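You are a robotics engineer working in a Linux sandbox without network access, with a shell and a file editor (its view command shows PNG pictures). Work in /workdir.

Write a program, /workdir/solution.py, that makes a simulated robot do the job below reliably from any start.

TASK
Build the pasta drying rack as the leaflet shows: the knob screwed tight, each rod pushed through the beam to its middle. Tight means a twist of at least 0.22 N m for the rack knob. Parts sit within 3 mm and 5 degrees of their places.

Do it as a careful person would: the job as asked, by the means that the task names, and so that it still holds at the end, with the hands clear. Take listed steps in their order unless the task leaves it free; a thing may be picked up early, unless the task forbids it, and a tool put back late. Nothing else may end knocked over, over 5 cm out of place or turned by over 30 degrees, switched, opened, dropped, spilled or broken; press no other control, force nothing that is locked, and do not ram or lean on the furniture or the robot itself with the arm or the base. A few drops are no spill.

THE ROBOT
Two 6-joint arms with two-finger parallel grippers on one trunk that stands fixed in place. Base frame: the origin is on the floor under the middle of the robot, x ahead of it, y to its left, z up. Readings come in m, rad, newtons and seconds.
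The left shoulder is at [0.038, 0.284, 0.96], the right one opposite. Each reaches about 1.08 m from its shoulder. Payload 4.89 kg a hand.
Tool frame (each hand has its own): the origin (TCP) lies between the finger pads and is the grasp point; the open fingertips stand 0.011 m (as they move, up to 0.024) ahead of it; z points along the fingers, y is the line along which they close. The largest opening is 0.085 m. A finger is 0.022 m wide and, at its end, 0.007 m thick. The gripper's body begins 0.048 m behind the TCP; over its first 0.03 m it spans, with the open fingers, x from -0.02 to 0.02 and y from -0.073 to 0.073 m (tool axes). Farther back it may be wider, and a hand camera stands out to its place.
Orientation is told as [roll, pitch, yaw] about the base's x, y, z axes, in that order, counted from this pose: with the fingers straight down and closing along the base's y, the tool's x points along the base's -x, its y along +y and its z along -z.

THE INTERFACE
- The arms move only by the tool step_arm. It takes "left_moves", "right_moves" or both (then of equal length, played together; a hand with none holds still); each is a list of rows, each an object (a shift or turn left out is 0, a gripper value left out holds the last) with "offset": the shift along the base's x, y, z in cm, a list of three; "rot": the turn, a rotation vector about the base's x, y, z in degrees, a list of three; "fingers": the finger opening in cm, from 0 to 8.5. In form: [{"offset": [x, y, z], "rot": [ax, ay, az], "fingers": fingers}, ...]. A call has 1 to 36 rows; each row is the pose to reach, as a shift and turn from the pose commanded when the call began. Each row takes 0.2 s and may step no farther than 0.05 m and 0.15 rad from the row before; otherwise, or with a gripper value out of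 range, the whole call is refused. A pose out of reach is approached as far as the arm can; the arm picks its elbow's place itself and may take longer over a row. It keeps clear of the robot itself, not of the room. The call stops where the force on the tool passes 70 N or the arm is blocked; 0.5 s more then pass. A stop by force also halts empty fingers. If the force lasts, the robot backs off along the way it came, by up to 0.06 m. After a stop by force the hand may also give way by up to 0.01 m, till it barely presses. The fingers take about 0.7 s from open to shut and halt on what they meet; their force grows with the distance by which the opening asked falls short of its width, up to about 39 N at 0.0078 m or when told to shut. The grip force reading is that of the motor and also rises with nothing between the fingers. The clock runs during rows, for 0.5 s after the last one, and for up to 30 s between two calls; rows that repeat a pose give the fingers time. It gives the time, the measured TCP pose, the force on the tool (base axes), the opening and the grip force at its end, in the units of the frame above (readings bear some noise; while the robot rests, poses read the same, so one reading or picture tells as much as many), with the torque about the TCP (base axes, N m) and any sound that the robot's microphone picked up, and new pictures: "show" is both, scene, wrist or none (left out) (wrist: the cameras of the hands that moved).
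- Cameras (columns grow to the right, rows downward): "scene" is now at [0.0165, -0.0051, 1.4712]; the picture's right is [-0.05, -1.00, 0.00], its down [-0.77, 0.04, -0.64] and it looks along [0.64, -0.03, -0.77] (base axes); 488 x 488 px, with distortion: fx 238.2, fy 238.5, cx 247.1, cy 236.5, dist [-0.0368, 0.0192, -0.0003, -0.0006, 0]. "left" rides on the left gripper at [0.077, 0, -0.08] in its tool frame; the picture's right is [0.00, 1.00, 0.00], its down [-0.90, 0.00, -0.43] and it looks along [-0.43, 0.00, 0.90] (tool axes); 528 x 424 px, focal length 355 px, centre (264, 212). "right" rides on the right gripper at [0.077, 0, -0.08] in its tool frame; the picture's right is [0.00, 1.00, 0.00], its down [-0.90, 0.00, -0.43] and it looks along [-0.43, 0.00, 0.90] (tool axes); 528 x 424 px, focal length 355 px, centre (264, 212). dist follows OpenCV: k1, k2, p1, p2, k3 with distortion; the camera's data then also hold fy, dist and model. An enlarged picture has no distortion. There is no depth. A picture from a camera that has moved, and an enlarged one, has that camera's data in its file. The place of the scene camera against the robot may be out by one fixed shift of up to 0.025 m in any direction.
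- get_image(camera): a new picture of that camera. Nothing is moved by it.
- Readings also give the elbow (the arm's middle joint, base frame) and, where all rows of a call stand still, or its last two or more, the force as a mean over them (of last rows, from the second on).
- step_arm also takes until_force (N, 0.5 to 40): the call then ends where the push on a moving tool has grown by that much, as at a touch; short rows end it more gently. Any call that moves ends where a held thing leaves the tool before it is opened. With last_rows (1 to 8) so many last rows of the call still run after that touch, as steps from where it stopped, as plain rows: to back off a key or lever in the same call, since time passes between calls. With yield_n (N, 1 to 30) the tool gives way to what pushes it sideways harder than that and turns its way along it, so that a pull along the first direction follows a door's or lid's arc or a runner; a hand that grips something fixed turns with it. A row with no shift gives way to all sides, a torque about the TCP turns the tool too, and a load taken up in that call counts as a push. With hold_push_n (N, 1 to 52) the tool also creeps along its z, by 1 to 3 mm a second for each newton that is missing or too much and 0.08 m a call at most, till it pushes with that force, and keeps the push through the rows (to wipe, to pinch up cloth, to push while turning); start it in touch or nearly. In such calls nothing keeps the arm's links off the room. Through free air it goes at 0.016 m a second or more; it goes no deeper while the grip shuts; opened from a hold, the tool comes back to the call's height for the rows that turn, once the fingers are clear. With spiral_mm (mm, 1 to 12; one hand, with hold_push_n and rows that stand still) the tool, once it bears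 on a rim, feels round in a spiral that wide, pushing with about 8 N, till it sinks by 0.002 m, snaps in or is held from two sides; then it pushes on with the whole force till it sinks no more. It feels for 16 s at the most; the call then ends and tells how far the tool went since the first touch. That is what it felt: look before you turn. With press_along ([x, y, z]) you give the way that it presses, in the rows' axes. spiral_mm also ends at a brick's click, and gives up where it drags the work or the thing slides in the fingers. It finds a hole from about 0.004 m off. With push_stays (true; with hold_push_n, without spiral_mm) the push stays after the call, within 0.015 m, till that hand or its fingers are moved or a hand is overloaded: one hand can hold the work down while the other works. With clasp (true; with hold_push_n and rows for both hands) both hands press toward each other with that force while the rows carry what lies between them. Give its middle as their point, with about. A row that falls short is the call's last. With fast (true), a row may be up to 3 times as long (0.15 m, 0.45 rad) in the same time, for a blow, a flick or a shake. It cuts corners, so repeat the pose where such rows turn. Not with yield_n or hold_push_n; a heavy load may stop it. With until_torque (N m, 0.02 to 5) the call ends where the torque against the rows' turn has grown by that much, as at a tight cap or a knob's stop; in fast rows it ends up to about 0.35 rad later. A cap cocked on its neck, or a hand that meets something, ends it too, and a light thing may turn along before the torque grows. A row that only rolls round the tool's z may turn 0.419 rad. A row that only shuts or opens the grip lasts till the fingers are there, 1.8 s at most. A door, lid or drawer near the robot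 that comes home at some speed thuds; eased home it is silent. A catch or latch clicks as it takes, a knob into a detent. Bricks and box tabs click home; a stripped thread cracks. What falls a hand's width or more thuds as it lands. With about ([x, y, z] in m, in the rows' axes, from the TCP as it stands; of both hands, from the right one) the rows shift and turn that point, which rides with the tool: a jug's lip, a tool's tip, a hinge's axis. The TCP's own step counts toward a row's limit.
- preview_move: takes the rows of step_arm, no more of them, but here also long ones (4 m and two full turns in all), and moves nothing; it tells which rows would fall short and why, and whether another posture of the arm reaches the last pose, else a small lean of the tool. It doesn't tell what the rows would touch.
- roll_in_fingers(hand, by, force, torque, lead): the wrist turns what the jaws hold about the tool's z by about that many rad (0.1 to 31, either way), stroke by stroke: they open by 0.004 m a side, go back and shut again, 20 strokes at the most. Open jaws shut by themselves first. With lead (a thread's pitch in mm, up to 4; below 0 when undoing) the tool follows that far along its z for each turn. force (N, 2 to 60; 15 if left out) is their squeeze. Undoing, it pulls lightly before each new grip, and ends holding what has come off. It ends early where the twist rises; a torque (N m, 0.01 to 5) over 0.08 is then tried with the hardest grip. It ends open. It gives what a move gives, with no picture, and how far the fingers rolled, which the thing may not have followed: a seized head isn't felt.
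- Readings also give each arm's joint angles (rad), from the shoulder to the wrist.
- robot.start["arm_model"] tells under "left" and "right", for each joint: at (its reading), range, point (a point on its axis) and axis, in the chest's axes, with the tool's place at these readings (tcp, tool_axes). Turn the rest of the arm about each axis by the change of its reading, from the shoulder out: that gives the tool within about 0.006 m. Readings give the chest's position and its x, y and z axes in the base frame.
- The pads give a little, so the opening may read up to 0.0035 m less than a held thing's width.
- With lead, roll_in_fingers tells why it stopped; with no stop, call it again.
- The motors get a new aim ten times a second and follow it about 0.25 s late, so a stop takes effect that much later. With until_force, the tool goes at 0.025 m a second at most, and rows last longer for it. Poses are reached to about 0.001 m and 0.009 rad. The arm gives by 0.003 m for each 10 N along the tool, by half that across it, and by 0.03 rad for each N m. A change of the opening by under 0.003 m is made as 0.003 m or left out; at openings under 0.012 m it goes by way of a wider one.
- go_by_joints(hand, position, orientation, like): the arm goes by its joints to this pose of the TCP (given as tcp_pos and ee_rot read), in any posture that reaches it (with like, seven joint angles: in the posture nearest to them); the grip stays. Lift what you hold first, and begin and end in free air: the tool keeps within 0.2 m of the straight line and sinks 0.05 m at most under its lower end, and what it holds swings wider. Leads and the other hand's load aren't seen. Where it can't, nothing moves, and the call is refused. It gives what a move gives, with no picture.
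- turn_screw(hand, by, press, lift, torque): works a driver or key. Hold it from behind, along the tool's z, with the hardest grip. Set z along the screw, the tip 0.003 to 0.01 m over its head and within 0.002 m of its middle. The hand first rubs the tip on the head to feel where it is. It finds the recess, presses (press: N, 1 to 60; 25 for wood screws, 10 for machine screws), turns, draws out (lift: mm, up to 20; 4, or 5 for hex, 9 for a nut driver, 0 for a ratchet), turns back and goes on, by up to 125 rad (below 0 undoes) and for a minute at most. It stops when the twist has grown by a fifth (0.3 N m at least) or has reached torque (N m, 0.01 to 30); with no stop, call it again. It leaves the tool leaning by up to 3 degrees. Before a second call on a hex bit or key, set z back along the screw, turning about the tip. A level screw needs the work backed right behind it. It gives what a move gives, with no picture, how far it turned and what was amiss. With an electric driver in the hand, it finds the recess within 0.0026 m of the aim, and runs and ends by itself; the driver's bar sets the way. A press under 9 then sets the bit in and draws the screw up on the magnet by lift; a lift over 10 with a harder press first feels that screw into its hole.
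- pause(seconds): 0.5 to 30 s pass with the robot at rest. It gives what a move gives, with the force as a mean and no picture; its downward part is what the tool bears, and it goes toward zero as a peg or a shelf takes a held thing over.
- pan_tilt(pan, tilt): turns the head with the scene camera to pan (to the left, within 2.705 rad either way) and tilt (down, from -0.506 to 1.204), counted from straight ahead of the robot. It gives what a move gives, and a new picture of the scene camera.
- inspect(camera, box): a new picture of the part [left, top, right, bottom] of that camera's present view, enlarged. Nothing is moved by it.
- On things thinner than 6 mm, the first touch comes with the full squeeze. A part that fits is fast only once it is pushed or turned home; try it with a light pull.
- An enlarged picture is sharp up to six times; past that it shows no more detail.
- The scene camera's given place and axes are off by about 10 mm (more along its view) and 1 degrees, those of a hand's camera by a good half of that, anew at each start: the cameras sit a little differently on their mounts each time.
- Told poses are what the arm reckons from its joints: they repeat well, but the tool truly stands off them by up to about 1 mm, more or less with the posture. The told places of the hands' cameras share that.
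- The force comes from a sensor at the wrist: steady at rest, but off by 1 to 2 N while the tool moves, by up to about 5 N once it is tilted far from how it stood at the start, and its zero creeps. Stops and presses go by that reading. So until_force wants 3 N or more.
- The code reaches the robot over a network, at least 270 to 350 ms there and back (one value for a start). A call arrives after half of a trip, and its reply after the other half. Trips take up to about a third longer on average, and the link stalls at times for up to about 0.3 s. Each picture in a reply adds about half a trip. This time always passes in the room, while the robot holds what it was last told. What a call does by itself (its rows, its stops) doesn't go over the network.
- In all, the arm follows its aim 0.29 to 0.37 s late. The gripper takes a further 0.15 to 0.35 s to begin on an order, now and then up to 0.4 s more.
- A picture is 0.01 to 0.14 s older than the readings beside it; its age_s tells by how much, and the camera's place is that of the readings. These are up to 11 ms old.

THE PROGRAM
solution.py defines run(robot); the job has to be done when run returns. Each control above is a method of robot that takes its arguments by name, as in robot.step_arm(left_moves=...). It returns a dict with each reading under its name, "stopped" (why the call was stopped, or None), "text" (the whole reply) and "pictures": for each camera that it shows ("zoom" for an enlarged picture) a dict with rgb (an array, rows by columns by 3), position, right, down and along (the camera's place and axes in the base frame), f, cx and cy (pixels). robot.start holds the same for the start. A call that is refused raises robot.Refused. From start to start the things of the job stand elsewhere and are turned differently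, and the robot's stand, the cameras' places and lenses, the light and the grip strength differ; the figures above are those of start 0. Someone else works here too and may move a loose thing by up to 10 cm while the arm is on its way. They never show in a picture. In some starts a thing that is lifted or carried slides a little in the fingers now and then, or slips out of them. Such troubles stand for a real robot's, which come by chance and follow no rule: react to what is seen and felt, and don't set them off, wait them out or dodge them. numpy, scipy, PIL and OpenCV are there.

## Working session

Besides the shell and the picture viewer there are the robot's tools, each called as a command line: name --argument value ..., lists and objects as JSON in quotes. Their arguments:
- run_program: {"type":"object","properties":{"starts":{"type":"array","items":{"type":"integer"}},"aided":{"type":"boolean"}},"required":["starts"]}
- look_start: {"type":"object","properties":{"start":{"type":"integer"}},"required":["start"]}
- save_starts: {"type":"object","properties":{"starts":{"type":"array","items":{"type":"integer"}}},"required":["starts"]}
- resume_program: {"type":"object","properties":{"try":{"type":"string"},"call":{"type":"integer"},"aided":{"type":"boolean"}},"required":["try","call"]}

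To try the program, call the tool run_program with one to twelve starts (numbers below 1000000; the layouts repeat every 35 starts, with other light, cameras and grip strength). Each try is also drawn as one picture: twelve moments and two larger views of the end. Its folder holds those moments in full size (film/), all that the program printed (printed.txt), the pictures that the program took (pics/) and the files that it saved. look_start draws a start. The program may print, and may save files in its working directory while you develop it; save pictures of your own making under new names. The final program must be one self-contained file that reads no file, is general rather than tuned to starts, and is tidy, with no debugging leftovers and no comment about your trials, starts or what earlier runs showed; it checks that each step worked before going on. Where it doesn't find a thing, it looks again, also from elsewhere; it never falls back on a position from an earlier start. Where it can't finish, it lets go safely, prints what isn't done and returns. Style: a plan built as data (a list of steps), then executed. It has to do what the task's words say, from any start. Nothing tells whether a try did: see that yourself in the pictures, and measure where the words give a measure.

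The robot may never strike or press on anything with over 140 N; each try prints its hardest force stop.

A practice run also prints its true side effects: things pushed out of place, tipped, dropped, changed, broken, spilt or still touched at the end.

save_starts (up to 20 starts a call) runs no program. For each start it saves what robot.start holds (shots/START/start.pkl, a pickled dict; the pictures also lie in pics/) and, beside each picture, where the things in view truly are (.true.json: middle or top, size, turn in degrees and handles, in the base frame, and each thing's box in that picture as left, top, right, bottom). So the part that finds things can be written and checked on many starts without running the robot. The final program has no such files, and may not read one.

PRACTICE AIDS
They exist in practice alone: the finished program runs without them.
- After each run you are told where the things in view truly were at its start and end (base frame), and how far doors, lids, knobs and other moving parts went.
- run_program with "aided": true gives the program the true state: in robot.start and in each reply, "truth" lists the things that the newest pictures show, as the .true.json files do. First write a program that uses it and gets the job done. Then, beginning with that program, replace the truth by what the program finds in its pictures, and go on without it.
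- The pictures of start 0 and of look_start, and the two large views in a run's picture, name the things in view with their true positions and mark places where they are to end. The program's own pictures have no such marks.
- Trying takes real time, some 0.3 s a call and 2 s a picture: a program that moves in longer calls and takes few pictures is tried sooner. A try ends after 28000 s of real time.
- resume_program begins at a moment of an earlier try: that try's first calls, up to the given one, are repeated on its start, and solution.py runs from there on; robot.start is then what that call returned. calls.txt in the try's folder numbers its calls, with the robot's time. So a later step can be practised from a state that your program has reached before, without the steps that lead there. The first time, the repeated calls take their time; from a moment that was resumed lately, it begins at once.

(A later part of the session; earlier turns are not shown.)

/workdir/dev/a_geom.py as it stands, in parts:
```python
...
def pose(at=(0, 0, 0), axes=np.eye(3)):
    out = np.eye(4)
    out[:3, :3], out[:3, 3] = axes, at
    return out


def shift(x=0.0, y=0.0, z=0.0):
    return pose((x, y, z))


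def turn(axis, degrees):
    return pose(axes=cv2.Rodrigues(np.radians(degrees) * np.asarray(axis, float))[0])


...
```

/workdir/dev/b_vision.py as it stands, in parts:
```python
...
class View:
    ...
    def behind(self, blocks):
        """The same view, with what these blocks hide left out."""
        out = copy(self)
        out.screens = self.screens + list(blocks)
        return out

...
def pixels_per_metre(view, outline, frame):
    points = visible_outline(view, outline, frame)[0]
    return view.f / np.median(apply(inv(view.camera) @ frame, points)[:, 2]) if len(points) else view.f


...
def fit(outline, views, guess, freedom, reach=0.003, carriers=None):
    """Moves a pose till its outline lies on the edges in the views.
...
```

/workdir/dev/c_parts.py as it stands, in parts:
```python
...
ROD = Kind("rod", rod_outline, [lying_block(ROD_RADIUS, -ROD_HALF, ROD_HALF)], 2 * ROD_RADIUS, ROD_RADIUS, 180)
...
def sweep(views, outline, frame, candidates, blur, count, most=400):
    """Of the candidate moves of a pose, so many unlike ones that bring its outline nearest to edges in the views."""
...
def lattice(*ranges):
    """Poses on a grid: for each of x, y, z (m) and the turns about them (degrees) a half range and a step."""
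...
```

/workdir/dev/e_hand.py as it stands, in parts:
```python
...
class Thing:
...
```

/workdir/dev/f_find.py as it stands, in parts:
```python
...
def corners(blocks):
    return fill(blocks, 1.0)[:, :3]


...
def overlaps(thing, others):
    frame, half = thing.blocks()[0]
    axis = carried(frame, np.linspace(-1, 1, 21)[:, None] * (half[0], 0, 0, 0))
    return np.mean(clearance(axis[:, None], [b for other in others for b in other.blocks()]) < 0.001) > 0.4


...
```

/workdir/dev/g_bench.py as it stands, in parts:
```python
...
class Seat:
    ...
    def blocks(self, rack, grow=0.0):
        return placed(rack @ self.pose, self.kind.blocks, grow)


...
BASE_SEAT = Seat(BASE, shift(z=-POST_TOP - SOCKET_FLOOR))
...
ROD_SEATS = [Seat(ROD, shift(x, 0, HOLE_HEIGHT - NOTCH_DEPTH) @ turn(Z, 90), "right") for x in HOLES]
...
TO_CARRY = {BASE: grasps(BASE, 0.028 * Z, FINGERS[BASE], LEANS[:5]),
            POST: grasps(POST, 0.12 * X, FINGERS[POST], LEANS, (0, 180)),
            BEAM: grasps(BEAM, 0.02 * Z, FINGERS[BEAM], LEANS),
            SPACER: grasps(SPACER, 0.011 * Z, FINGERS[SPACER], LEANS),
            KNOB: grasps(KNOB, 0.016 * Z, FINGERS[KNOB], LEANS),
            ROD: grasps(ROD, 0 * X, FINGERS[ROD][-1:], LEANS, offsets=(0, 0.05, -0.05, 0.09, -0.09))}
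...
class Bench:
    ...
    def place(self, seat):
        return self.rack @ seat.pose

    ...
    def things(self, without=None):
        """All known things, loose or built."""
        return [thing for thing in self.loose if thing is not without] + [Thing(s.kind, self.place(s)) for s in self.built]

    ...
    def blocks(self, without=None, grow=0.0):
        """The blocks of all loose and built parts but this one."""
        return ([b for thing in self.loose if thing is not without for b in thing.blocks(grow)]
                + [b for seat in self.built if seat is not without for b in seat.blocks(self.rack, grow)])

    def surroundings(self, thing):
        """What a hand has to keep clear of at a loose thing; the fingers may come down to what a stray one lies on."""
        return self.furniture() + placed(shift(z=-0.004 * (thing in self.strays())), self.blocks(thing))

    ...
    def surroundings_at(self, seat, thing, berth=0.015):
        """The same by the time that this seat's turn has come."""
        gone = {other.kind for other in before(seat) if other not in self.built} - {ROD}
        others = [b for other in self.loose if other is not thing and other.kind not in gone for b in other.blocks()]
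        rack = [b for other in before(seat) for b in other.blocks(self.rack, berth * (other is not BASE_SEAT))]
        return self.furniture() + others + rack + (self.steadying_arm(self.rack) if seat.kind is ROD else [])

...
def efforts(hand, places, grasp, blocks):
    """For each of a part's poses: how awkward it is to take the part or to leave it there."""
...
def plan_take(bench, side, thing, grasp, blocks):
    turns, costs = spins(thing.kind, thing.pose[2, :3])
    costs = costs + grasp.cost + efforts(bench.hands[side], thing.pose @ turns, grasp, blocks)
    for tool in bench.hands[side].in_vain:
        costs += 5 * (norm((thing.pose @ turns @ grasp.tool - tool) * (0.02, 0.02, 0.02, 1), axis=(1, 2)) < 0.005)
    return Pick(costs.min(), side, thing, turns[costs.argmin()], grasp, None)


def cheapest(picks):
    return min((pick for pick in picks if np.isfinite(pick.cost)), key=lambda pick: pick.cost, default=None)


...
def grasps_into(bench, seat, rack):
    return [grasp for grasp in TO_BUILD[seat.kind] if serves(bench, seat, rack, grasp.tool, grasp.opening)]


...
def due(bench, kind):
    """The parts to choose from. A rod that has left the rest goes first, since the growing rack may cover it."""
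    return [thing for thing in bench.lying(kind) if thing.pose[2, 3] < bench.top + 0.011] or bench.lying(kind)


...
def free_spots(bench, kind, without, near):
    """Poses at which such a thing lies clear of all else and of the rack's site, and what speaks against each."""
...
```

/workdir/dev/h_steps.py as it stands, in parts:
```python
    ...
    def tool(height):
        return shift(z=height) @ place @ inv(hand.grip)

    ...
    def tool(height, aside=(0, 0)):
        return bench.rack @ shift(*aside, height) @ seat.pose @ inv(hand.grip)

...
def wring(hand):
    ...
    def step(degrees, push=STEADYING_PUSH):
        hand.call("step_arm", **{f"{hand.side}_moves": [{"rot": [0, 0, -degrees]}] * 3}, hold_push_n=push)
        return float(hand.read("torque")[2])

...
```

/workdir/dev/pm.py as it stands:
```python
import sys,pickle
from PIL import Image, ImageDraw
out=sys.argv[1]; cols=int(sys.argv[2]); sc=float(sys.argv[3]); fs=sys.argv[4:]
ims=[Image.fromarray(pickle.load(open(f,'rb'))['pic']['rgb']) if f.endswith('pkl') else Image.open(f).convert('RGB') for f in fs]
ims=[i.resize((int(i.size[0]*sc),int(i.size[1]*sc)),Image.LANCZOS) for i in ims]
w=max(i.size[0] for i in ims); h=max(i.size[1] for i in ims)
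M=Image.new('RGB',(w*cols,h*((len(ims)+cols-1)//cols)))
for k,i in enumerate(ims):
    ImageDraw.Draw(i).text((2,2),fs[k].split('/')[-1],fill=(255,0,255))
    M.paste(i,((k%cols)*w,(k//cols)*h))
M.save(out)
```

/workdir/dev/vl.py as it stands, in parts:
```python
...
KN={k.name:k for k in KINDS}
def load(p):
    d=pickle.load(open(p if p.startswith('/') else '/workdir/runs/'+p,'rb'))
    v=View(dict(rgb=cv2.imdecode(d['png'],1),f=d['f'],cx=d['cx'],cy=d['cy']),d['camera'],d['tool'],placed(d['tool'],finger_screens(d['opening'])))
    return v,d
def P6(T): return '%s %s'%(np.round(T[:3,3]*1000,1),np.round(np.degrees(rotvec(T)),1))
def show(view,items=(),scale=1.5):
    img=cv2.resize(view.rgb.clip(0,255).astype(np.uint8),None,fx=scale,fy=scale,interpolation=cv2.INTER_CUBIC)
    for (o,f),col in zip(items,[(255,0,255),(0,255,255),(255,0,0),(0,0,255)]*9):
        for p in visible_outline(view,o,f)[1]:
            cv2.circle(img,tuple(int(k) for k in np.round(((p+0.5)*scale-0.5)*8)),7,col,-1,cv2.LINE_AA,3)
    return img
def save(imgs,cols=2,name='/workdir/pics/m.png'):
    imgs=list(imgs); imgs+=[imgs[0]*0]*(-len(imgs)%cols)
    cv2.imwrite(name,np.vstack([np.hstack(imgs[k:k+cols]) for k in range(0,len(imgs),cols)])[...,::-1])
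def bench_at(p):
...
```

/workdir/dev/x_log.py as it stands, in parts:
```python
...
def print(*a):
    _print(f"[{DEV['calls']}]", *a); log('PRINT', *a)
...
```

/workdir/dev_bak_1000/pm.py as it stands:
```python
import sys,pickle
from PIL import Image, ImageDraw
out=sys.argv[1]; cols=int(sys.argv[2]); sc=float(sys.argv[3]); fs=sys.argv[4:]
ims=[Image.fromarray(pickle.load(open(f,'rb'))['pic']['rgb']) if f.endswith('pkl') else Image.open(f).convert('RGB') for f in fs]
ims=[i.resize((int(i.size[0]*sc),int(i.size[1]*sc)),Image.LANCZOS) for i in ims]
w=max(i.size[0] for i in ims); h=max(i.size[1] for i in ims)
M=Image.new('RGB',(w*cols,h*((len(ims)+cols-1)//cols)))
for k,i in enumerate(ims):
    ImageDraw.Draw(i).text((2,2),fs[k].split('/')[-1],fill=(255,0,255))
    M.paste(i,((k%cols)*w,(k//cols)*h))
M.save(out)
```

```bash
cd /workdir/dev; R=../runs/026_start5; python pm.py /tmp/m.jpg 1 1.0 $R/f326_099_examine_rod.jpg $R/f331_100_examine_rod.jpg; cat vl.py; cat t_r3.py
```

```text
"""loads the program's names and saved views"""
import sys,os,pickle,time,glob
G=globals(); exec(compile(''.join(open(f'/workdir/dev/{f}.py').read() for f in 'a_geom b_vision c_parts d_arm e_hand f_find g_bench h_steps'.split()),'sol','exec'),G)
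np.set_printoptions(precision=3,suppress=True,linewidth=170)
KN={k.name:k for k in KINDS}
def load(p):
    d=pickle.load(open(p if p.startswith('/') else '/workdir/runs/'+p,'rb'))
    v=View(dict(rgb=cv2.imdecode(d['png'],1),f=d['f'],cx=d['cx'],cy=d['cy']),d['camera'],d['tool'],placed(d['tool'],finger_screens(d['opening'])))
    return v,d
def P6(T): return '%s %s'%(np.round(T[:3,3]*1000,1),np.round(np.degrees(rotvec(T)),1))
def show(view,items=(),scale=1.5):
    img=cv2.resize(view.rgb.clip(0,255).astype(np.uint8),None,fx=scale,fy=scale,interpolation=cv2.INTER_CUBIC)
    for (o,f),col in zip(items,[(255,0,255),(0,255,255),(255,0,0),(0,0,255)]*9):
        for p in visible_outline(view,o,f)[1]:
            cv2.circle(img,tuple(int(k) for k in np.round(((p+0.5)*scale-0.5)*8)),7,col,-1,cv2.LINE_AA,3)
    return img
def save(imgs,cols=2,name='/workdir/pics/m.png'):
    imgs=list(imgs); imgs+=[imgs[0]*0]*(-len(imgs)%cols)
    cv2.imwrite(name,np.vstack([np.hstack(imgs[k:k+cols]) for k in range(0,len(imgs),cols)])[...,::-1])
def bench_at(p):
    st=pickle.load(open('/workdir/runs/'+p,'rb'))
    class R: start=st['readings']
    b=Bench(R); b.top,b.edges,b.back,b.rack=(st[k] for k in('top','edges','back','rack'))
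    b.built,b.loose=[SEATS[k] for k in st['built']],[Thing(KN[n],q) for n,q in st['loose']]
    for s,h in b.hands.items():
        h.__dict__.update(st['hands'][s]); h.held=KN.get(h.held)
        if h.lens: h.lens['rgb']=np.zeros(h.lens['rgb'],np.uint8)
    return b
from vl import *
b=bench_at('024_start54/ck254.pkl')
p=plan_rehouse(b,due(b,ROD)[0]); print(p and (p.cost,p.side,p.grasp.tool[:3,3],p.goal[:3,3],heading(p.goal[:,0])))
```

View /tmp/m.jpg

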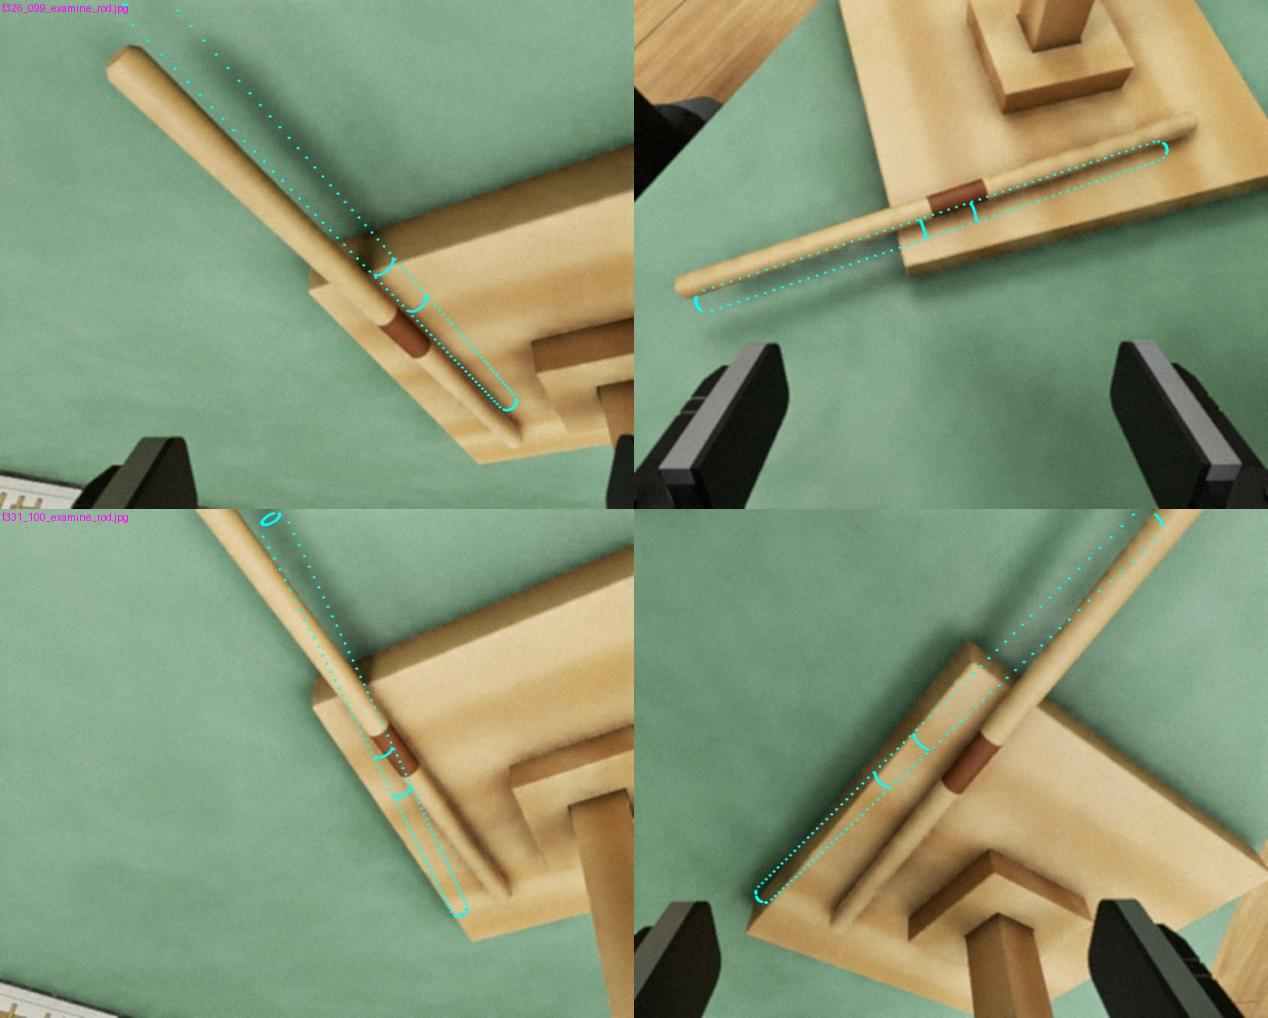

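```bash
cd /workdir/dev; export OMP_NUM_THREADS=1 OPENBLAS_NUM_THREADS=1; ls ../runs/026_start5 | grep -E '^(v3[0-4]|ck3)' | tr '\n' ' '; cat b_vision.py | sed -n 1,227p
```

```text
ck300.pkl ck303.pkl ck365.pkl v307.pkl v310.pkl v312.pkl v315.pkl v317.pkl v320.pkl v323.pkl v326.pkl v329.pkl v331.pkl v333.pkl v335.pkl v339.pkl v343.pkl v346.pkl v348.pkl 

# ---------------------------------------------------------------- pictures

class View:
    """A picture and the pose of the camera that took it."""

    def __init__(self, picture, camera, tool=None, screens=()):
        self.rgb = picture["rgb"].astype(np.float32)
        self.smooth = cv2.GaussianBlur(self.rgb, (0, 0), 0.7)
        self.f = picture["f"]
        self.centre = np.array([picture["cx"], picture["cy"]]) - 0.5
        self.size = np.array(self.rgb.shape[1::-1])
        self.camera, self.tool, self.screens = camera, tool, list(screens)

    def pixels(self, points, frame=np.eye(4)):
        local = apply(inv(self.camera) @ frame, points)
        return self.centre + self.f * local[..., :2] / np.maximum(local[..., 2:], 1e-3)

    def holds(self, pixels, margin=3):
        return np.all((pixels > margin) & (pixels < self.size - 1 - margin), axis=-1)

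    def colours(self, pixels):
        flat = np.asarray(pixels, np.float32).reshape(len(pixels), -1, 2)
        out = cv2.remap(self.smooth, flat, None, cv2.INTER_LINEAR, borderMode=cv2.BORDER_REPLICATE)
        return out.reshape(np.shape(pixels)[:-1] + (3,))

    def behind(self, blocks):
        """The same view, with what these blocks hide left out."""
        out = copy(self)
        out.screens = self.screens + list(blocks)
        return out

    def sees(self, points):
        """Which of these points lie in the picture and behind no screen."""
        return self.holds(self.pixels(points)) & ~hidden(points, self.camera[:3, 3], self.screens)


Block = namedtuple("Block", "frame half")


def block(low, high):
    low, high = np.minimum(low, high), np.maximum(low, high)
    return Block(pose((low + high) / 2), (high - low) / 2)


def placed(frame, blocks, grow=0.0):
    return [Block(frame @ b.frame, b.half + grow) for b in blocks]


def hidden(points, eye, blocks):
    """For each point: does the line of sight pass through one of the blocks?"""
    out = np.zeros(len(points), bool)
    for frame, half in blocks:
        back = inv(frame)
        start = apply(back, eye)
        way = apply(back, points) - start
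        way[np.abs(way) < 1e-9] = 1e-9
        a, b = (-half - start) / way, (half - start) / way
        enter, leave = np.minimum(a, b).max(1), np.maximum(a, b).min(1)
        out |= (enter < leave) & (enter < 1) & (leave > 0)
    return out


# ---------------------------------------------------------------- outlines and their fit

def line(a, b, spacing=0.002, inset=0.0012):
    """Points and tangents along a straight edge, without its very ends."""
    a, b = np.array(a, float), np.array(b, float)
    length = norm(b - a)
    way = (b - a) / length
    inset = min(inset, length / 4)
    steps = np.linspace(inset, length - inset, max(2, int(length / spacing)))
    return np.hstack([a + steps[:, None] * way, np.tile(way, (len(steps), 1))])


def circle(centre, radius, u=X, v=Y, count=28):
    angles = (np.arange(count) + 0.5) * 2 * np.pi / count
    cos, sin = np.cos(angles)[:, None], np.sin(angles)[:, None]
    return np.hstack([np.asarray(centre) + radius * (cos * u + sin * v), cos * v - sin * u])


def square(half, z, spacing=0.002):
    corners = [(half, half, z), (-half, half, z), (-half, -half, z), (half, -half, z)]
    return np.vstack([line(corners[k - 1], corners[k], spacing) for k in range(4)])


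def box_edges(low, high, eye, spacing, bevel=0.0):
    """The edges of a box, rounded by the bevel, that border on a face which the eye sees at not too flat an angle."""
    ends = np.array([low, high], float)
    facing = np.array([ends[0] - eye, eye - ends[1]]) / norm(eye - ends.mean(0))
    out = [np.zeros((0, 6))]
    for along, m, n in product(range(3), (0, 1), (0, 1)):
        i, j = (along + 1) % 3, (along + 2) % 3
        u, v = facing[m, i], facing[n, j]
        if max(u, v) > 0.1:
            crest = np.abs([v, u]) / np.hypot(u, v) if u * v < 0 else np.sqrt([0.5, 0.5])
            edge = ends.copy()
            edge[:, [i, j]] = (ends[m, i], ends[n, j]) - bevel * (1 - crest) * (2 * m - 1, 2 * n - 1)
            out.append(line(*edge, spacing))
    return np.vstack(out)


def flanks(a, b, radius, eye, spacing=0.002):
    """The two lines that bound a cylinder as the eye sees it."""
    a, b = np.array(a, float), np.array(b, float)
    way = (b - a) / norm(b - a)
    toward = eye - a - (eye - a) @ way * way
    cos = min(1.0, radius / norm(toward))
    toward /= norm(toward)
    side = np.cross(way, toward) * np.sqrt(1 - cos ** 2)
    return np.vstack([line(a + radius * (cos * toward + s * side), b + radius * (cos * toward + s * side), spacing)
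                      for s in (1, -1)])


def facing_arc(ring, centre, eye, least=0.15):
    """The part of a circle on a cylinder that looks toward the eye."""
    out, sight = ring[:, :3] - centre, eye - ring[:, :3]
    return ring[np.sum(out * sight, 1) > least * norm(out, axis=1) * norm(sight, axis=1)]


def moved(outline, frame):
    """The outline of a thing that stands at this pose."""
    def moved_outline(eye):
        edges = outline(apply(inv(frame), eye))
        return np.hstack([apply(frame, edges[:, :3]), edges[:, 3:] @ frame[:3, :3].T])
    return moved_outline


Match = namedtuple("Match", "points normals targets weights")


def edge_strength(view, pixels, normals, offsets):
    """How sharply the colour changes across each edge sample, at these offsets from it."""
    along = normals[:, ::-1] * (1, -1)
    grid = (pixels[:, None, None] + offsets[None, :, None, None] * normals[:, None, None]
            + np.array([-1.5, 0, 1.5])[None, None, :, None] * along[:, None, None])
    profile = view.colours(grid).mean(2)
    change = norm(np.gradient(profile, offsets, axis=1), axis=2)
    return change / (30 + profile.mean((1, 2))[:, None]) * 100


def visible_outline(view, outline, frame):
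    """Points of the outline that the view shows, their pixels and their normals in the picture."""
    edges = outline(apply(inv(frame), view.camera[:3, 3]))
    points = edges[:, :3]
    pixels = view.pixels(points, frame)
    along = view.pixels(points + 1e-4 * edges[:, 3:], frame) - pixels
    keep = view.sees(apply(frame, points)) & (norm(along, axis=1) > 1e-9)
    along = along[keep] / norm(along[keep], axis=1)[:, None]
    return points[keep], pixels[keep], along[:, ::-1] * (1, -1)


def match(view, outline, frame, reach):
    """For each outline point the nearest clear edge in the picture, within reach (pixels)."""
    points, pixels, normals = visible_outline(view, outline, frame)
    if not len(points):
        return Match(points, normals, pixels, np.zeros(0))
    offsets = np.arange(-np.ceil(reach) - 1, np.ceil(reach) + 1.1, 0.5)
    strength = edge_strength(view, pixels, normals, offsets)
    inner = strength[:, 1:-1]
    peaks = (inner >= strength[:, :-2]) & (inner > strength[:, 2:]) & (inner > 2.0)
    merit = peaks * np.sqrt(np.minimum(inner, 25)) * np.exp(-0.5 * (offsets[1:-1] / reach) ** 2)
    best, rows = merit.argmax(1) + 1, np.arange(len(points))
    before, top, after = (strength[rows, best + k] for k in (-1, 0, 1))
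    found = offsets[best] + 0.25 * (before - after) / np.minimum(before - 2 * top + after, -1e-6)
    weights = (merit.max(1) > 0) * np.minimum(top / 8, 1)
    return Match(points, normals, pixels + np.clip(found, -reach - 1, reach + 1)[:, None] * normals, weights)


def misses(view, found, frame):
    return np.sum((view.pixels(found.points, frame) - found.targets) * found.normals, 1)


def pixels_per_metre(view, outline, frame):
    points = visible_outline(view, outline, frame)[0]
    return view.f / np.median(apply(inv(view.camera) @ frame, points)[:, 2]) if len(points) else view.f


CLEAR, PLAUSIBLE = 0.85, 0.5


class Fit(namedtuple("Fit", "pose support weakest count")):
    """A pose, the share of its outline that edges back, that share for the least sure direction, and its points."""

    @property
    def quality(self):
        return min(self.support, self.weakest)


def fit(outline, views, guess, freedom, reach=0.003, carriers=None):
    """Moves a pose till its outline lies on the edges in the views.

    freedom is the expected spread of the pose about the guess, along and about its own axes, in m and
    degrees. With carriers, the pose counts from a frame that stood at these poses for the views.
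    """
    spread = np.array(freedom, float) * [1, 1, 1, *[np.pi / 180] * 3]
    free = np.flatnonzero(spread)
    carriers = carriers or [np.eye(4)] * len(views)
    outlines = outline if isinstance(outline, list) else [outline] * len(views)
    scales = [pixels_per_metre(v, o, c @ guess) for v, o, c in zip(views, outlines, carriers)]
    now = guess
    for share in (1, 0.7, 0.45, 0.3, 0.18, 0.1, 0.05, 0.05):
        reaches = [np.clip(share * reach * s, 1.5, 45) for s in scales]
        found = [match(v, o, c @ now, r) for v, o, c, r in zip(views, outlines, carriers, reaches)]
        weights = np.concatenate([m.weights for m in found])
        limits = np.concatenate([np.full(len(m.points), r) for m, r in zip(found, reaches)])
        if np.count_nonzero(weights) < 8:
            return Fit(now, 0.0, 0.0, len(weights))

        def residual(at):
            return np.concatenate([misses(v, m, c @ at) for v, m, c in zip(views, found, carriers)])

        for _ in range(3):
            miss = residual(now)
            slope = np.stack([(residual(now @ twist(1e-5 * np.eye(6)[k])) - miss) / 1e-5 for k in free], 1)
            trust = weights / (1 + (miss / (0.35 * limits)) ** 2) / (0.7 * limits) ** 2
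            away = inv(guess) @ now
            away = np.r_[away[:3, 3], rotvec(away)][free]
            pull = 1 / (spread[free] ** 2 + 4 * away ** 2)
            step = np.zeros(6)
            step[free] = -np.linalg.solve(slope.T @ (slope * trust[:, None]) + np.diag(pull),
                                          slope.T @ (trust * miss) + pull * away)
            now = now @ twist(step)
    backed = np.clip(2 * weights - 0.6, 0, 1) * (np.abs(residual(now)) < 0.8 * limits)
    say = (slope[:, free < 2] / max(scales)) ** 2
    return Fit(now, backed.mean(), np.min((backed @ say + 0.5) / (say.sum(0) + 0.5), initial=1), len(weights))
```

```bash
cd /workdir/dev; export OMP_NUM_THREADS=1 OPENBLAS_NUM_THREADS=1; cat > t_r6.py <<'EOF'
from vl import *
b=bench_at('026_start5/ck303.pkl')
b.loose=[]
vs=[load(f'026_start5/v{k}.pkl') for k in (323,326)]
b.rack=vs[0][1]['rack']; b.loose=[Thing(KN[n],p) for n,p in vs[0][1]['loose']]
at=pose((0.762,-0.039,0.743))@turn(Z,50)
tall = [x for x in b.blocks() if corners([x])[:, 2].max() > at[2, 3] + 0.1]
views=[v.behind(tall) for v,_ in vs]
kind=ROD
spread = (0.024, 0.008), (0.015, 0.003), (0.024, 0.004), None, (12, 2), (4, 2)
moves = shift(z=0.02) @ lattice(*spread)
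freedom = (0.005, 0.003, 0.003, 0, 2, 2)
blur = np.clip(0.001 * pixels_per_metre(views[0], kind.outline, at), 1.5, 8)
for start in sweep(views, kind.outline, at, moves, blur, 4, 120):
    f=fit(kind.outline,views,start,freedom,0.003)
    print(P6(start),'->',P6(f.pose),f.support,f.weakest,f.count,overlaps(Thing(kind,f.pose),b.things()))
tr=pose((0.763,-0.035,0.764))@turn(Z,50)
f=fit(kind.outline,views,tr,freedom,0.003); print(P6(f.pose),f.support,f.weakest,f.count,overlaps(Thing(kind,f.pose),b.things()))
print(b.place(BASE_SEAT)[2,3], b.top)
save([show(v,[(kind.outline,f.pose)]) for v in views])
EOF
python t_r6.py
```

```text
[767.1 -32.9 755. ] [-0.9  1.9 48. ] -> [765.1 -33.7 754.8] [-0.6  1.2 48.1] 0.3515514 0.13293683920346513 372 True
[769.4 -34.8 751. ] [ 0.9 -1.9 50. ] -> [769.  -34.9 749.9] [ 0.9 -1.9 50. ] 0.3441424 0.10101683783883016 379 True
[767.1 -32.9 751. ] [ 0.  0. 50.] -> [767.  -33.5 750.7] [ 0.1 -0.3 49.9] 0.3882498 0.16604392403764773 376 True
[762. -39. 755.] [-0.9  1.9 48. ] -> [761.  -38.8 754.7] [-0.7  1.4 48. ] 0.32370126 0.090913382840965 365 True
[763.8 -36.9 764.3] [-0.1  0.2 50.1] 0.6985997 0.7768261270942824 372 False
0.7391574463679221 0.7384803170777302
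```

```bash
cd /workdir/dev; export OMP_NUM_THREADS=1 OPENBLAS_NUM_THREADS=1; cat d_arm.py; cat > t_r7.py <<'EOF'
from vl import *
import matplotlib
b=bench_at('026_start9/ck323.pkl')
th=due(b,ROD)[0]; seat=ROD_SEATS[1]
print(P6(th.pose), P6(b.rack), b.edges.shape)
for berth in (0.015,0.004,0):
  blocks=b.surroundings(th) + [x for s in b.built[1:] for x in s.blocks(b.rack, berth)]
  for side in b.hands:
    p=cheapest(plan_take(b,side,th,g,blocks) for g in TO_CARRY[ROD]); print(berth,side,p and (p.cost,p.grasp.tool[:3,3],P6(p.spin)))
spots,costs=free_spots(b,ROD,th,th.pose[:3,3])
print(len(spots))
blocks=b.surroundings(th) + [x for s in b.built[1:] for x in s.blocks(b.rack, 0.015)]
t=time.time()
ok={}
for side in b.hands:
    ok[side]=np.min([efforts(b.hands[side],spots,g,blocks) for g in TO_CARRY[ROD][::5]],0)
    print(side,np.isfinite(ok[side]).sum(),time.time()-t)
both=np.isfinite(ok['left'])&np.isfinite(ok['right'])
print(sorted(set((round(p[0,3],2),round(p[1,3],2)) for p in spots[both])))
g=grasps_into(b,seat,b.rack)[0]
h=efforts(b.hands['right'],spots,g,b.surroundings_at(seat,th,0.05))
print('handy',sorted(set((round(p[0,3],2),round(p[1,3],2)) for p in spots[np.isfinite(h)])))
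print('free',sorted(set((round(p[0,3],2),round(p[1,3],2)) for p in spots if p[1,3]<0.1)))
EOF
sed -i '/matplotlib/d' t_r7.py; python t_r7.py | sed 's/np.float64//g; s/[()]//g'
```

```text
PINCH = shift(z=0.015)   # where the pads bear on a thing, in the tool's frame


def find_grip(kind, grip, views):
    """How a held thing has moved from this pose in the tool's frame: it may slide between the pads or swing about them."""
    def sought(swing):
        return track(moved(kind.outline, grip), views, PINCH @ turn(Y, swing) @ inv(PINCH), (0.002, 0.0003, 0.002, 0.3, 2, 0.3),
                     0.002, slides, [view.tool for view in views])

    def merit(fitted):
        return fitted.quality * min(1, fitted.count / max(1, first.count)) ** 0.5 - 0.1 * (fitted is not first)

    slides = lattice((0.012, 0.0015), None, (0.012, 0.0015), None, (12, 1.5), (2, 2) if kind is ROD else None)
    best = first = sought(0)
    for swing in (18, -18, 36, -36, 54, -54, 72, -72, 90, -90):
        if best.quality > 0.8:
            break
        other = sought(swing)
        if other.count > 30:
            best = max(best, other, key=merit)
    return best


# ---------------------------------------------------------------- the arms

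def spun(vectors, axis, angles):
    """Vectors turned about an axis, each by its angle."""
    cos, sin = np.cos(angles)[..., None], np.sin(angles)[..., None]
    return vectors * cos + np.cross(axis, vectors) * sin + axis * (vectors @ axis)[..., None] * (1 - cos)


def angle_about(axis, a, b):
    return np.arctan2(np.cross(a, b) @ axis, np.sum(a * b, -1) - (a @ axis) * (b @ axis))


class Arm:
    """The joints of one arm: from angles to poses, and back in the posture in which it starts."""

    def __init__(self, model, chest):
        self.joints = [k for k, axis in enumerate(model["axis"]) if norm(axis) > 0.5]
        self.zero, limits, points, axes = (np.array(model[key])[self.joints] for key in ("at", "range", "point", "axis"))
        self.low, self.high = (limits + (0.04, -0.04)).T
        self.low[2], self.low[4], self.high[4] = 0.17, 0.27, np.pi - 0.27
        self.points, self.axes = points + chest, axes / norm(axes, axis=1)[:, None]
        self.tool = pose(model["tcp"] + np.array(chest), np.array(model["tool_axes"]).T)
        p, a = self.points, self.axes
        self.wrist = p[5] + (p[4] - p[5]) @ a[5] * a[5]
        links = [(2, p[2], p[3], 8), (3, p[3], p[4] + 0.1 * (p[4] - p[3]), 3), (4, p[4], self.wrist, 3)]
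        self.links = [(k, np.pad(np.linspace(start, end, count), ((0, 0), (0, 1)), constant_values=0.058))
                      for k, start, end, count in links]

    def follow(self, angles):
        """The tool's poses at these rows of joint angles, and balls that fill the forearm and the wrist."""
        frames = [np.eye(4)]
        for point, axis, change in zip(self.points, self.axes, (angles - self.zero).T):
            joint = np.tile(np.eye(4), (len(angles), 1, 1))
            joint[:, :3, :3] = Rotation.from_rotvec(change[:, None] * axis).as_matrix()
            joint[:, :3, 3] = point - joint[:, :3, :3] @ point
            frames.append(frames[-1] @ joint)
        return frames[-1] @ self.tool, np.concatenate([carried(frames[k + 1], balls) for k, balls in self.links], 1)

    def solve(self, tools):
        """Joint angles for each of the tool's poses, and whether the arm reaches it."""
        p, a = self.points, self.axes
        up, across = a[0], a[1]
        change = np.asarray(tools) @ inv(self.tool)
        wrist = change[:, :3, :3] @ self.wrist + change[:, :3, 3] - p[0]
        aside = across @ (self.wrist - p[0]) / norm(np.cross(wrist, up), axis=1)
        side = np.sign(angle_about(up, self.wrist - p[0], across))
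        first = angle_about(up, across, wrist) + side * np.arccos(np.clip(aside, -1, 1))
        wrist, last_axis, mark = (spun(v, up, -first) for v in (wrist, change[:, :3, :3] @ a[5], change[:, :3, :3] @ a[4]))
        pitch = angle_about(across, a[4], np.cross(across, last_axis) * np.sign(np.cross(across, a[5]) @ a[4]))
        span = wrist + p[0] - spun(self.wrist - p[3], across, pitch) - p[1]
        upper, fore, span = (v - (v @ across)[..., None] * across for v in (p[2] - p[1], p[3] - p[2], span))
        cos = (np.sum(span ** 2, 1) - upper @ upper - fore @ fore) / (2 * norm(upper) * norm(fore))
        bend = angle_about(across, upper, fore)
        third = np.sign(bend) * np.arccos(np.clip(cos, -1, 1)) - bend
        second = angle_about(across, upper + spun(fore, across, third), span)
        fifth = angle_about(a[4], a[5], spun(last_axis, across, -pitch))
        sixth = angle_about(a[5], a[4], spun(spun(mark, across, -pitch), a[4], -fifth))
        turns = [first, second, third * (a[2] @ across), (pitch - second - third) * (a[3] @ across), fifth, sixth]
        angles = self.low + (self.zero + np.stack(turns, 1) - self.low) % (2 * np.pi)
        return angles, np.all(angles <= self.high, 1) & (np.abs(cos) < 1)


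def find_route(start, goal, free):
    """Joint angles from start to goal, by way of places in between where the straight way isn't free."""
    if free(start, goal):
        return [start, goal]
    chance = np.random.default_rng(0)
    trees = [[start]], [[goal]]
    for attempt in range(500):
        spread = (0.1 + attempt / 400) * np.array([0.6, 0.8, 1.2, 1.2, 0.6, 0.8])
        via = start + chance.uniform(-0.1, 1.1) * (goal - start) + chance.normal(size=6) * spread
        if not free(via, via):
            continue
        links = []
        for tree in trees:
            nearest = sorted(tree, key=lambda way: norm(way[-1] - via) + 0.2 * len(way))[:4]
            links.append(next((way + [via] for way in nearest if free(way[-1], via)), None))
        if all(links):
            way, short = links[0] + links[1][-2::-1], [0]
            while short[-1] < len(way) - 1:
                short.append(next(k for k in range(len(way) - 1, short[-1], -1)
                                  if k == short[-1] + 1 or free(way[short[-1]], way[k])))
            return [way[k] for k in short]
        for tree, link in zip(trees, links):
            if link:
                tree.append(link)
    return None
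[881.2 -84.6 744. ] [0.  0.  5.3] [759.8  65.  980.3] [  0.6  -0.2 -46.9] 16, 3
0.015 left 8.182282525172106, array[0.109, 0.   , 0.019], '[0. 0. 0.] [  0.   0. 180.]'
0.015 right None
0.004 left 5.848557929501309, array[0.069, 0.   , 0.019], '[0. 0. 0.] [  0.   0. 180.]'
0.004 right None
0 left 5.848557929501309, array[0.069, 0.   , 0.019], '[0. 0. 0.] [  0.   0. 180.]'
0 right 1.1666693606642575, array[-0.011,  0.   ,  0.021], '[0. 0. 0.] [0. 0. 0.]'
1918
left 1179 1.524724006652832
right 323 1.912062406539917
[0.77, -0.12, 0.77, 0.27, 0.8, -0.09, 0.86, -0.09, 0.89, -0.09]
handy []
free [0.77, -0.57, 0.77, -0.54, 0.77, -0.51, 0.77, -0.15, 0.77, -0.12, 0.8, -0.6, 0.8, -0.57, 0.8, -0.54, 0.8, -0.51, 0.8, -0.48, 0.8, -0.15, 0.8, -0.12, 0.8, -0.09, 0.83, -0.6, 0.83, -0.57, 0.83, -0.54, 0.83, -0.51, 0.83, -0.48, 0.83, -0.15, 0.83, -0.12, 0.83, -0.09, 0.83, -0.06, 0.86, -0.6, 0.86, -0.57, 0.86, -0.54, 0.86, -0.51, 0.86, -0.48, 0.86, -0.15, 0.86, -0.12, 0.86, -0.09, 0.86, -0.06, 0.86, -0.03, 0.89, -0.6, 0.89, -0.57, 0.89, -0.54, 0.89, -0.51, 0.89, -0.48, 0.89, -0.15, 0.89, -0.12, 0.89, -0.09, 0.89, -0.06, 0.89, -0.03, 0.89, 0.0, 0.92, -0.57, 0.92, -0.54, 0.92, -0.51, 0.92, -0.48, 0.92, -0.15, 0.92, -0.12, 0.92, -0.09, 0.92, -0.06, 0.92, -0.03, 0.92, 0.0, 0.92, 0.03, 0.95, -0.57, 0.95, -0.54, 0.95, -0.51, 0.95, -0.48, 0.95, -0.45, 0.95, -0.42, 0.95, -0.21, 0.95, -0.18, 0.95, -0.15, 0.95, -0.12, 0.95, -0.09, 0.95, -0.06, 0.95, -0.03, 0.95, 0.0, 0.95, 0.03, 0.95, 0.06, 0.95, 0.09, 0.98, -0.54, 0.98, -0.51, 0.98, -0.48, 0.98, -0.45, 0.98, -0.42, 0.98, -0.39, 0.98, -0.36, 0.98, -0.33, 0.98, -0.3, 0.98, -0.27, 0.98, -0.24, 0.98, -0.21, 0.98, -0.18, 0.98, -0.15, 0.98, -0.12, 0.98, -0.09, 0.98, -0.06, 0.98, -0.03, 0.98, 0.0, 0.98, 0.03, 0.98, 0.06, 0.98, 0.09, 1.01, -0.54, 1.01, -0.51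, 1.01, -0.48, 1.01, -0.45, 1.01, -0.42, 1.01, -0.39, 1.01, -0.36, 1.01, -0.33, 1.01, -0.3, 1.01, -0.27, 1.01, -0.24, 1.01, -0.21, 1.01, -0.18, 1.01, -0.15, 1.01, -0.12, 1.01, -0.09, 1.01, -0.06, 1.01, -0.03, 1.01, 0.0, 1.01, 0.03, 1.01, 0.06, 1.01, 0.09]
```

```bash
cd /workdir/runs; for d in 01*_start* 02*_start*; do [ -f $d/log.txt ] || continue; grep -n 'PRINT.*slipped out' $d/log.txt | while IFS=: read n rest; do if ! sed -n "$((n>6?n-6:1)),${n}p" $d/log.txt | grep -q TOSS; then echo "== $d $rest"; sed -n "$((n>14?n-14:1)),$((n+2))p" $d/log.txt | grep -E 'TRUE|take|step_arm' | sed 's/step_arm //; s/ F \[.*o / o /; s/  */ /g' | cut -c1-130 | tail -6; fi; done; done
```

```text
== 018_start1 [76] PRINT clear the site: the spacer ring slipped out of the fingers
[73] left_moves=4 until_force=6 t 173.4 at [0.7632 0.2282 0.7644] o 0.04 0.0 
[74] left_moves=1 t 175.2 at [0.7631 0.2281 0.7645] o 0.0248 37.3 
[75] left_moves=6 t 177.3 at [0.763 0.2283 0.8245] o 0.0248 37.1 
[75] TRUE spacer ring [0.763, 0.228, 0.805] -43.0 0
[76] left_moves=13 t 179.2 at [0.8164 0.3562 0.9114] o 0.0 29.4 stopped in row 6 (left hand): the held thing left the tool; the co
[76] TRUE spacer ring [0.804, 0.289, 0.744] -35.0 0
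== 018_start7 [90] PRINT stand the post in the socket: the post slipped out of the fingers
[85] left_moves=21 t 207.7 at [0.9206 0.3635 0.8208] o 0.0853 0.0 
[87] left_moves=3 t 209.8 at [0.9212 0.3276 0.7889] o 0.0452 0.2 
[88] left_moves=4 until_force=6 t 212.5 at [0.921 0.3032 0.7644] o 0.0452 0.1 
[89] left_moves=1 t 214.9 at [0.9209 0.3034 0.7648] o 0.024 36.0 
[90] left_moves=5 t 216.6 at [0.921 0.3032 0.8247] o 0.0 25.7 stopped in row 5 (left hand): the held thing left the tool; the comm
[91] left_moves=1 t 217.8 at [0.921 0.3032 0.8244] o 0.0 26.3 
== 019_start1 [256] PRINT free the hands: the rod slipped out of the fingers
[256] right_moves=24 t 730.8 at [ 0.7706 -0.0009 1.0845] o 0.0 29.8 stopped in row 4 (right hand): the held thing left the tool; t
[256] TRUE rack beam [0.805, 0.103, 0.99] -56.0 1
[256] TRUE spacer ring [0.805, 0.103, 1.01] -84.0 1
[256] TRUE drying rod [0.525, -0.039, 0.588] -104.0 165
[256] TRUE rack knob [0.806, 0.103, 1.027] -146.0 1
[257] left_moves=1 t 732.8 at [0.8045 0.1037 0.8811] o 0.0608 0.0 heard: thud
== 020_start1 [94] PRINT set the base on the site: the base slipped out of the fingers
[92] TRUE pasta rack base [0.904, -0.128, 0.818] 8.0 0
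[94] right_moves=10 t 226.1 at [ 0.8556 -0.0005 0.8351] o 0.0052 2.1 stopped in row 5 (right hand): the held thing left the tool; 
[94] TRUE pasta rack base [0.885, -0.073, 0.758] 13.0 0
== 020_start4 [129] PRINT lay the beam on the post: the beam slipped out of the fingers
[125] left_moves=4 until_force=6 t 299.8 at [0.8295 0.3313 0.772 ] o 0.0451 0.0 
[126] left_moves=1 t 301.6 at [0.8295 0.3313 0.7721] o 0.0259 41.0 
[127] left_moves=6 t 303.9 at [0.8293 0.3313 0.8317] o 0.0259 40.7 
[127] TRUE rack beam [0.83, 0.331, 0.814] 180.0 0
[129] left_moves=13 t 307.4 at [0.8204 0.1426 1.0176] o 0.0 29.6 stopped in row 9 (left hand): the held thing left the tool; the c
[129] TRUE rack beam [0.821, 0.162, 0.753] 139.0 90
== 020_start8 [701] PRINT push the second inner rod to its middle: the rod slipped out of the fingers
[697] right_moves=4 until_force=6 t 1984.1 at [ 0.7461 -0.3244 0.7684] o 0.0279 0.0 
[698] right_moves=1 t 1985.8 at [ 0.746 -0.3243 0.7684] o 0.0096 34.5 
[699] right_moves=6 t 1988.0 at [ 0.7458 -0.3244 0.8284] o 0.0096 34.8 
[701] right_moves=26 t 1992.5 at [ 0.7537 -0.089 1.088 ] o 0.0 27.4 stopped in row 16 (right hand): the held thing left the tool; 
[701] TRUE drying rod [0.857, -0.266, 0.762] 177.0 90
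[702] left_moves=1 t 1994.4 at [0.766 0.0676 0.8822] o 0.0609 0.1 
== 021_start1 [109] PRINT stand the post in the socket: the post slipped out of the fingers
[106] left_moves=3 t 247.6 at [ 0.7116 -0.1812 0.7876] o 0.0452 0.0 
[107] left_moves=4 until_force=6 t 250.4 at [ 0.7114 -0.206 0.7634] o 0.0452 0.0 
[108] left_moves=1 t 252.2 at [ 0.7114 -0.206 0.7647] o 0.0239 36.6 
[109] left_moves=6 t 254.4 at [ 0.7113 -0.2062 0.823 ] o 0.0 29.8 stopped in row 6 (left hand): the held thing left the tool; the 
[109] TRUE rack post [0.713, -0.166, 0.752] 1.0 90
[110] left_moves=1 t 255.6 at [ 0.7114 -0.2061 0.8229] o 0.0 30.2 
== 021_start5 [67] PRINT set the base on the site: the base slipped out of the fingers
[62] right_moves=2 t 155.4 at [ 0.8752 -0.0593 0.8584] o 0.0851 0.0 
[64] right_moves=3 t 157.4 at [ 0.8869 -0.061 0.8136] o 0.0851 0.1 
[65] right_moves=4 until_force=6 t 160.1 at [ 0.8957 -0.0617 0.7796] o 0.0851 0.0 
[66] right_moves=1 t 162.2 at [ 0.8953 -0.0618 0.7801] o 0.064 38.1 
[67] right_moves=7 t 164.1 at [ 0.8964 -0.0611 0.8399] o 0.0445 1.7 stopped in row 7 (right hand): the held thing left the tool; t
[68] right_moves=1 t 165.2 at [ 0.8964 -0.061 0.8399] o 0.0 25.1 
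== 021_start7 [38] PRINT clear the site: the post slipped out of the fingers
[32] left_moves=26 t 89.3 at [0.9248 0.0751 0.862 ] o 0.0848 0.1 
[33] left_moves=3 t 90.8 at [0.9241 0.0454 0.8442] o 0.0848 0.1 
[35] left_moves=3 t 93.1 at [0.9369 0.0457 0.8005] o 0.0447 0.0 
[36] left_moves=4 until_force=6 t 95.8 at [0.9456 0.0453 0.7671] o 0.0447 0.0 
[37] left_moves=1 t 98.2 at [0.9456 0.0453 0.7672] o 0.024 35.4 
[38] left_moves=7 t 99.8 at [0.9456 0.0453 0.8104] o 0.0 28.4 stopped in row 5 (left hand): the held thing left the tool; the comm
== 024_start39 [63] PRINT clear the site: the spacer ring slipped out of the fingers
[60] left_moves=3 t 142.1 at [0.7738 0.2092 0.8019] o 0.04 0.1 
[61] left_moves=4 until_force=6 t 144.8 at [0.7732 0.2094 0.7676] o 0.04 0.0 
[62] left_moves=1 t 146.6 at [0.7732 0.2094 0.7677] o 0.0244 35.4 
[63] left_moves=7 t 148.3 at [0.774 0.209 0.813] o 0.0 27.9 stopped in row 5 (left hand): the held thing left the tool; the comman
[63] TRUE spacer ring [0.773, 0.209, 0.744] 152.0 0
[64] left_moves=2 t 149.6 at [0.7739 0.209 0.8276] o 0.0 27.8 
== 024_start46 [75] PRINT stand the post in the socket: the post slipped out of the fingers
[72] left_moves=3 t 159.6 at [0.8607 0.4513 0.7908] o 0.0452 0.1 
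[73] left_moves=4 until_force=6 t 162.3 at [0.8544 0.4753 0.766 ] o 0.0452 0.0 
[74] left_moves=1 t 164.5 at [0.8544 0.4752 0.7661] o 0.024 36.7 
[75] left_moves=7 t 166.5 at [0.8538 0.4749 0.8252] o 0.0 26.5 stopped in row 7 (left hand): the held thing left the tool; the com
[75] TRUE rack post [0.864, 0.436, 0.752] -165.0 90
[76] left_moves=1 t 167.7 at [0.8539 0.475 0.8256] o 0.0 26.9 
== 024_start47 [41] PRINT clear the site: the beam slipped out of the fingers
[37] left_moves=4 until_force=6 t 98.7 at [0.6521 0.048 0.7725] o 0.0453 0.0 
[38] left_moves=1 t 101.0 at [0.6521 0.048 0.7726] o 0.026 27.8 
[39] left_moves=6 t 103.2 at [0.652 0.0484 0.8321] o 0.026 27.6 
[39] TRUE rack beam [0.652, 0.047, 0.815] -92.0 0
[41] left_moves=23 t 105.8 at [0.7428 0.1365 0.8702] o 0.0 20.4 stopped in row 6 (left hand): the held thing left the tool; the co
[41] TRUE rack beam [0.703, 0.096, 0.753] -71.0 90
== 024_start50 [70] PRINT stand the post in the socket: the post slipped out of the fingers
[67] left_moves=3 t 178.9 at [0.7396 0.391 0.7897] o 0.0451 0.1 
[68] left_moves=4 until_force=6 t 181.7 at [0.728 0.3693 0.7654] o 0.0451 0.0 
[69] left_moves=1 t 184.2 at [0.7279 0.3693 0.7655] o 0.024 29.0 
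[70] left_moves=7 t 186.2 at [0.7272 0.3695 0.8202] o 0.0 23.3 stopped in row 6 (left hand): the held thing left the tool; the com
[70] TRUE rack post [0.749, 0.408, 0.752] -29.0 90
[71] left_moves=1 t 187.4 at [0.7276 0.3694 0.8242] o 0.0 23.1 
== 024_start54 [69] PRINT set the base on the site: the base slipped out of the fingers
[65] right_moves=4 until_force=6 t 159.9 at [ 0.8275 -0.0576 0.7805] o 0.0851 0.0 
[66] right_moves=1 t 162.3 at [ 0.8275 -0.0577 0.7806] o 0.064 43.6 
[67] right_moves=7 t 164.7 at [ 0.8276 -0.058 0.8399] o 0.064 44.6 
[67] TRUE pasta rack base [0.827, -0.058, 0.817] -3.0 0
[69] right_moves=11 t 168.8 at [0.7612 0.0604 0.8304] o 0.0469 2.0 stopped in row 11 (right hand): the held thing left the tool; t
[69] TRUE pasta rack base [0.761, 0.061, 0.758] 46.0 0
== 024_start54 [242] PRINT push the second inner rod to its middle: the rod slipped out of the fingers
[239] right_moves=1 t 714.6 at [ 0.8022 -0.3633 0.7684] o 0.0097 45.3 
[240] right_moves=6 t 716.8 at [ 0.8021 -0.3633 0.8278] o 0.0097 45.1 
[240] TRUE drying rod [0.802, -0.371, 0.816] -2.0 90
[242] right_moves=26 t 722.1 at [ 0.7594 -0.0788 1.1226] o 0.0 34.5 stopped in row 19 (right hand): the held thing left the tool; 
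[242] TRUE drying rod [0.891, -0.109, 0.745] -108.0 90
[243] left_moves=1 t 724.0 at [0.7599 0.0594 0.8813] o 0.0605 0.1 
== 026_start7 [200] PRINT lay the beam on the post: the beam slipped out of the fingers
[198] left_moves=4 until_force=6 t 515.1 at [0.9637 0.3291 0.7738] o 0.0452 0.0 
[199] left_moves=1 t 516.8 at [0.9634 0.3292 0.7759] o 0.026 35.8 
[199] TRUE rack beam [0.969, 0.33, 0.758] 91.0 19
[200] left_moves=7 t 518.8 at [0.9636 0.3291 0.8345] o 0.0 26.3 stopped in row 7 (left hand): the held thing left the tool; the co
[200] TRUE rack beam [1.008, 0.33, 0.755] 92.0 0
[201] left_moves=1 t 519.9 at [0.9636 0.3291 0.8346] o 0.0 26.6 
== 026_start9 [35] PRINT clear the site: the beam slipped out of the fingers
[33] TRUE rack beam [0.931, 0.167, 0.755] 0.0 0
[34] left_moves=1 t 75.0 at [0.8368 0.1649 0.7726] o 0.026 32.6 
[34] TRUE rack beam [0.931, 0.164, 0.755] 0.0 0
[35] left_moves=6 t 76.9 at [0.8364 0.1643 0.8321] o 0.0 19.5 stopped in row 6 (left hand): the held thing left the tool; the comm
[35] TRUE rack beam [0.927, 0.159, 0.755] -2.0 0
[36] left_moves=1 t 78.0 at [0.8365 0.1642 0.8322] o 0.0 19.8 
```

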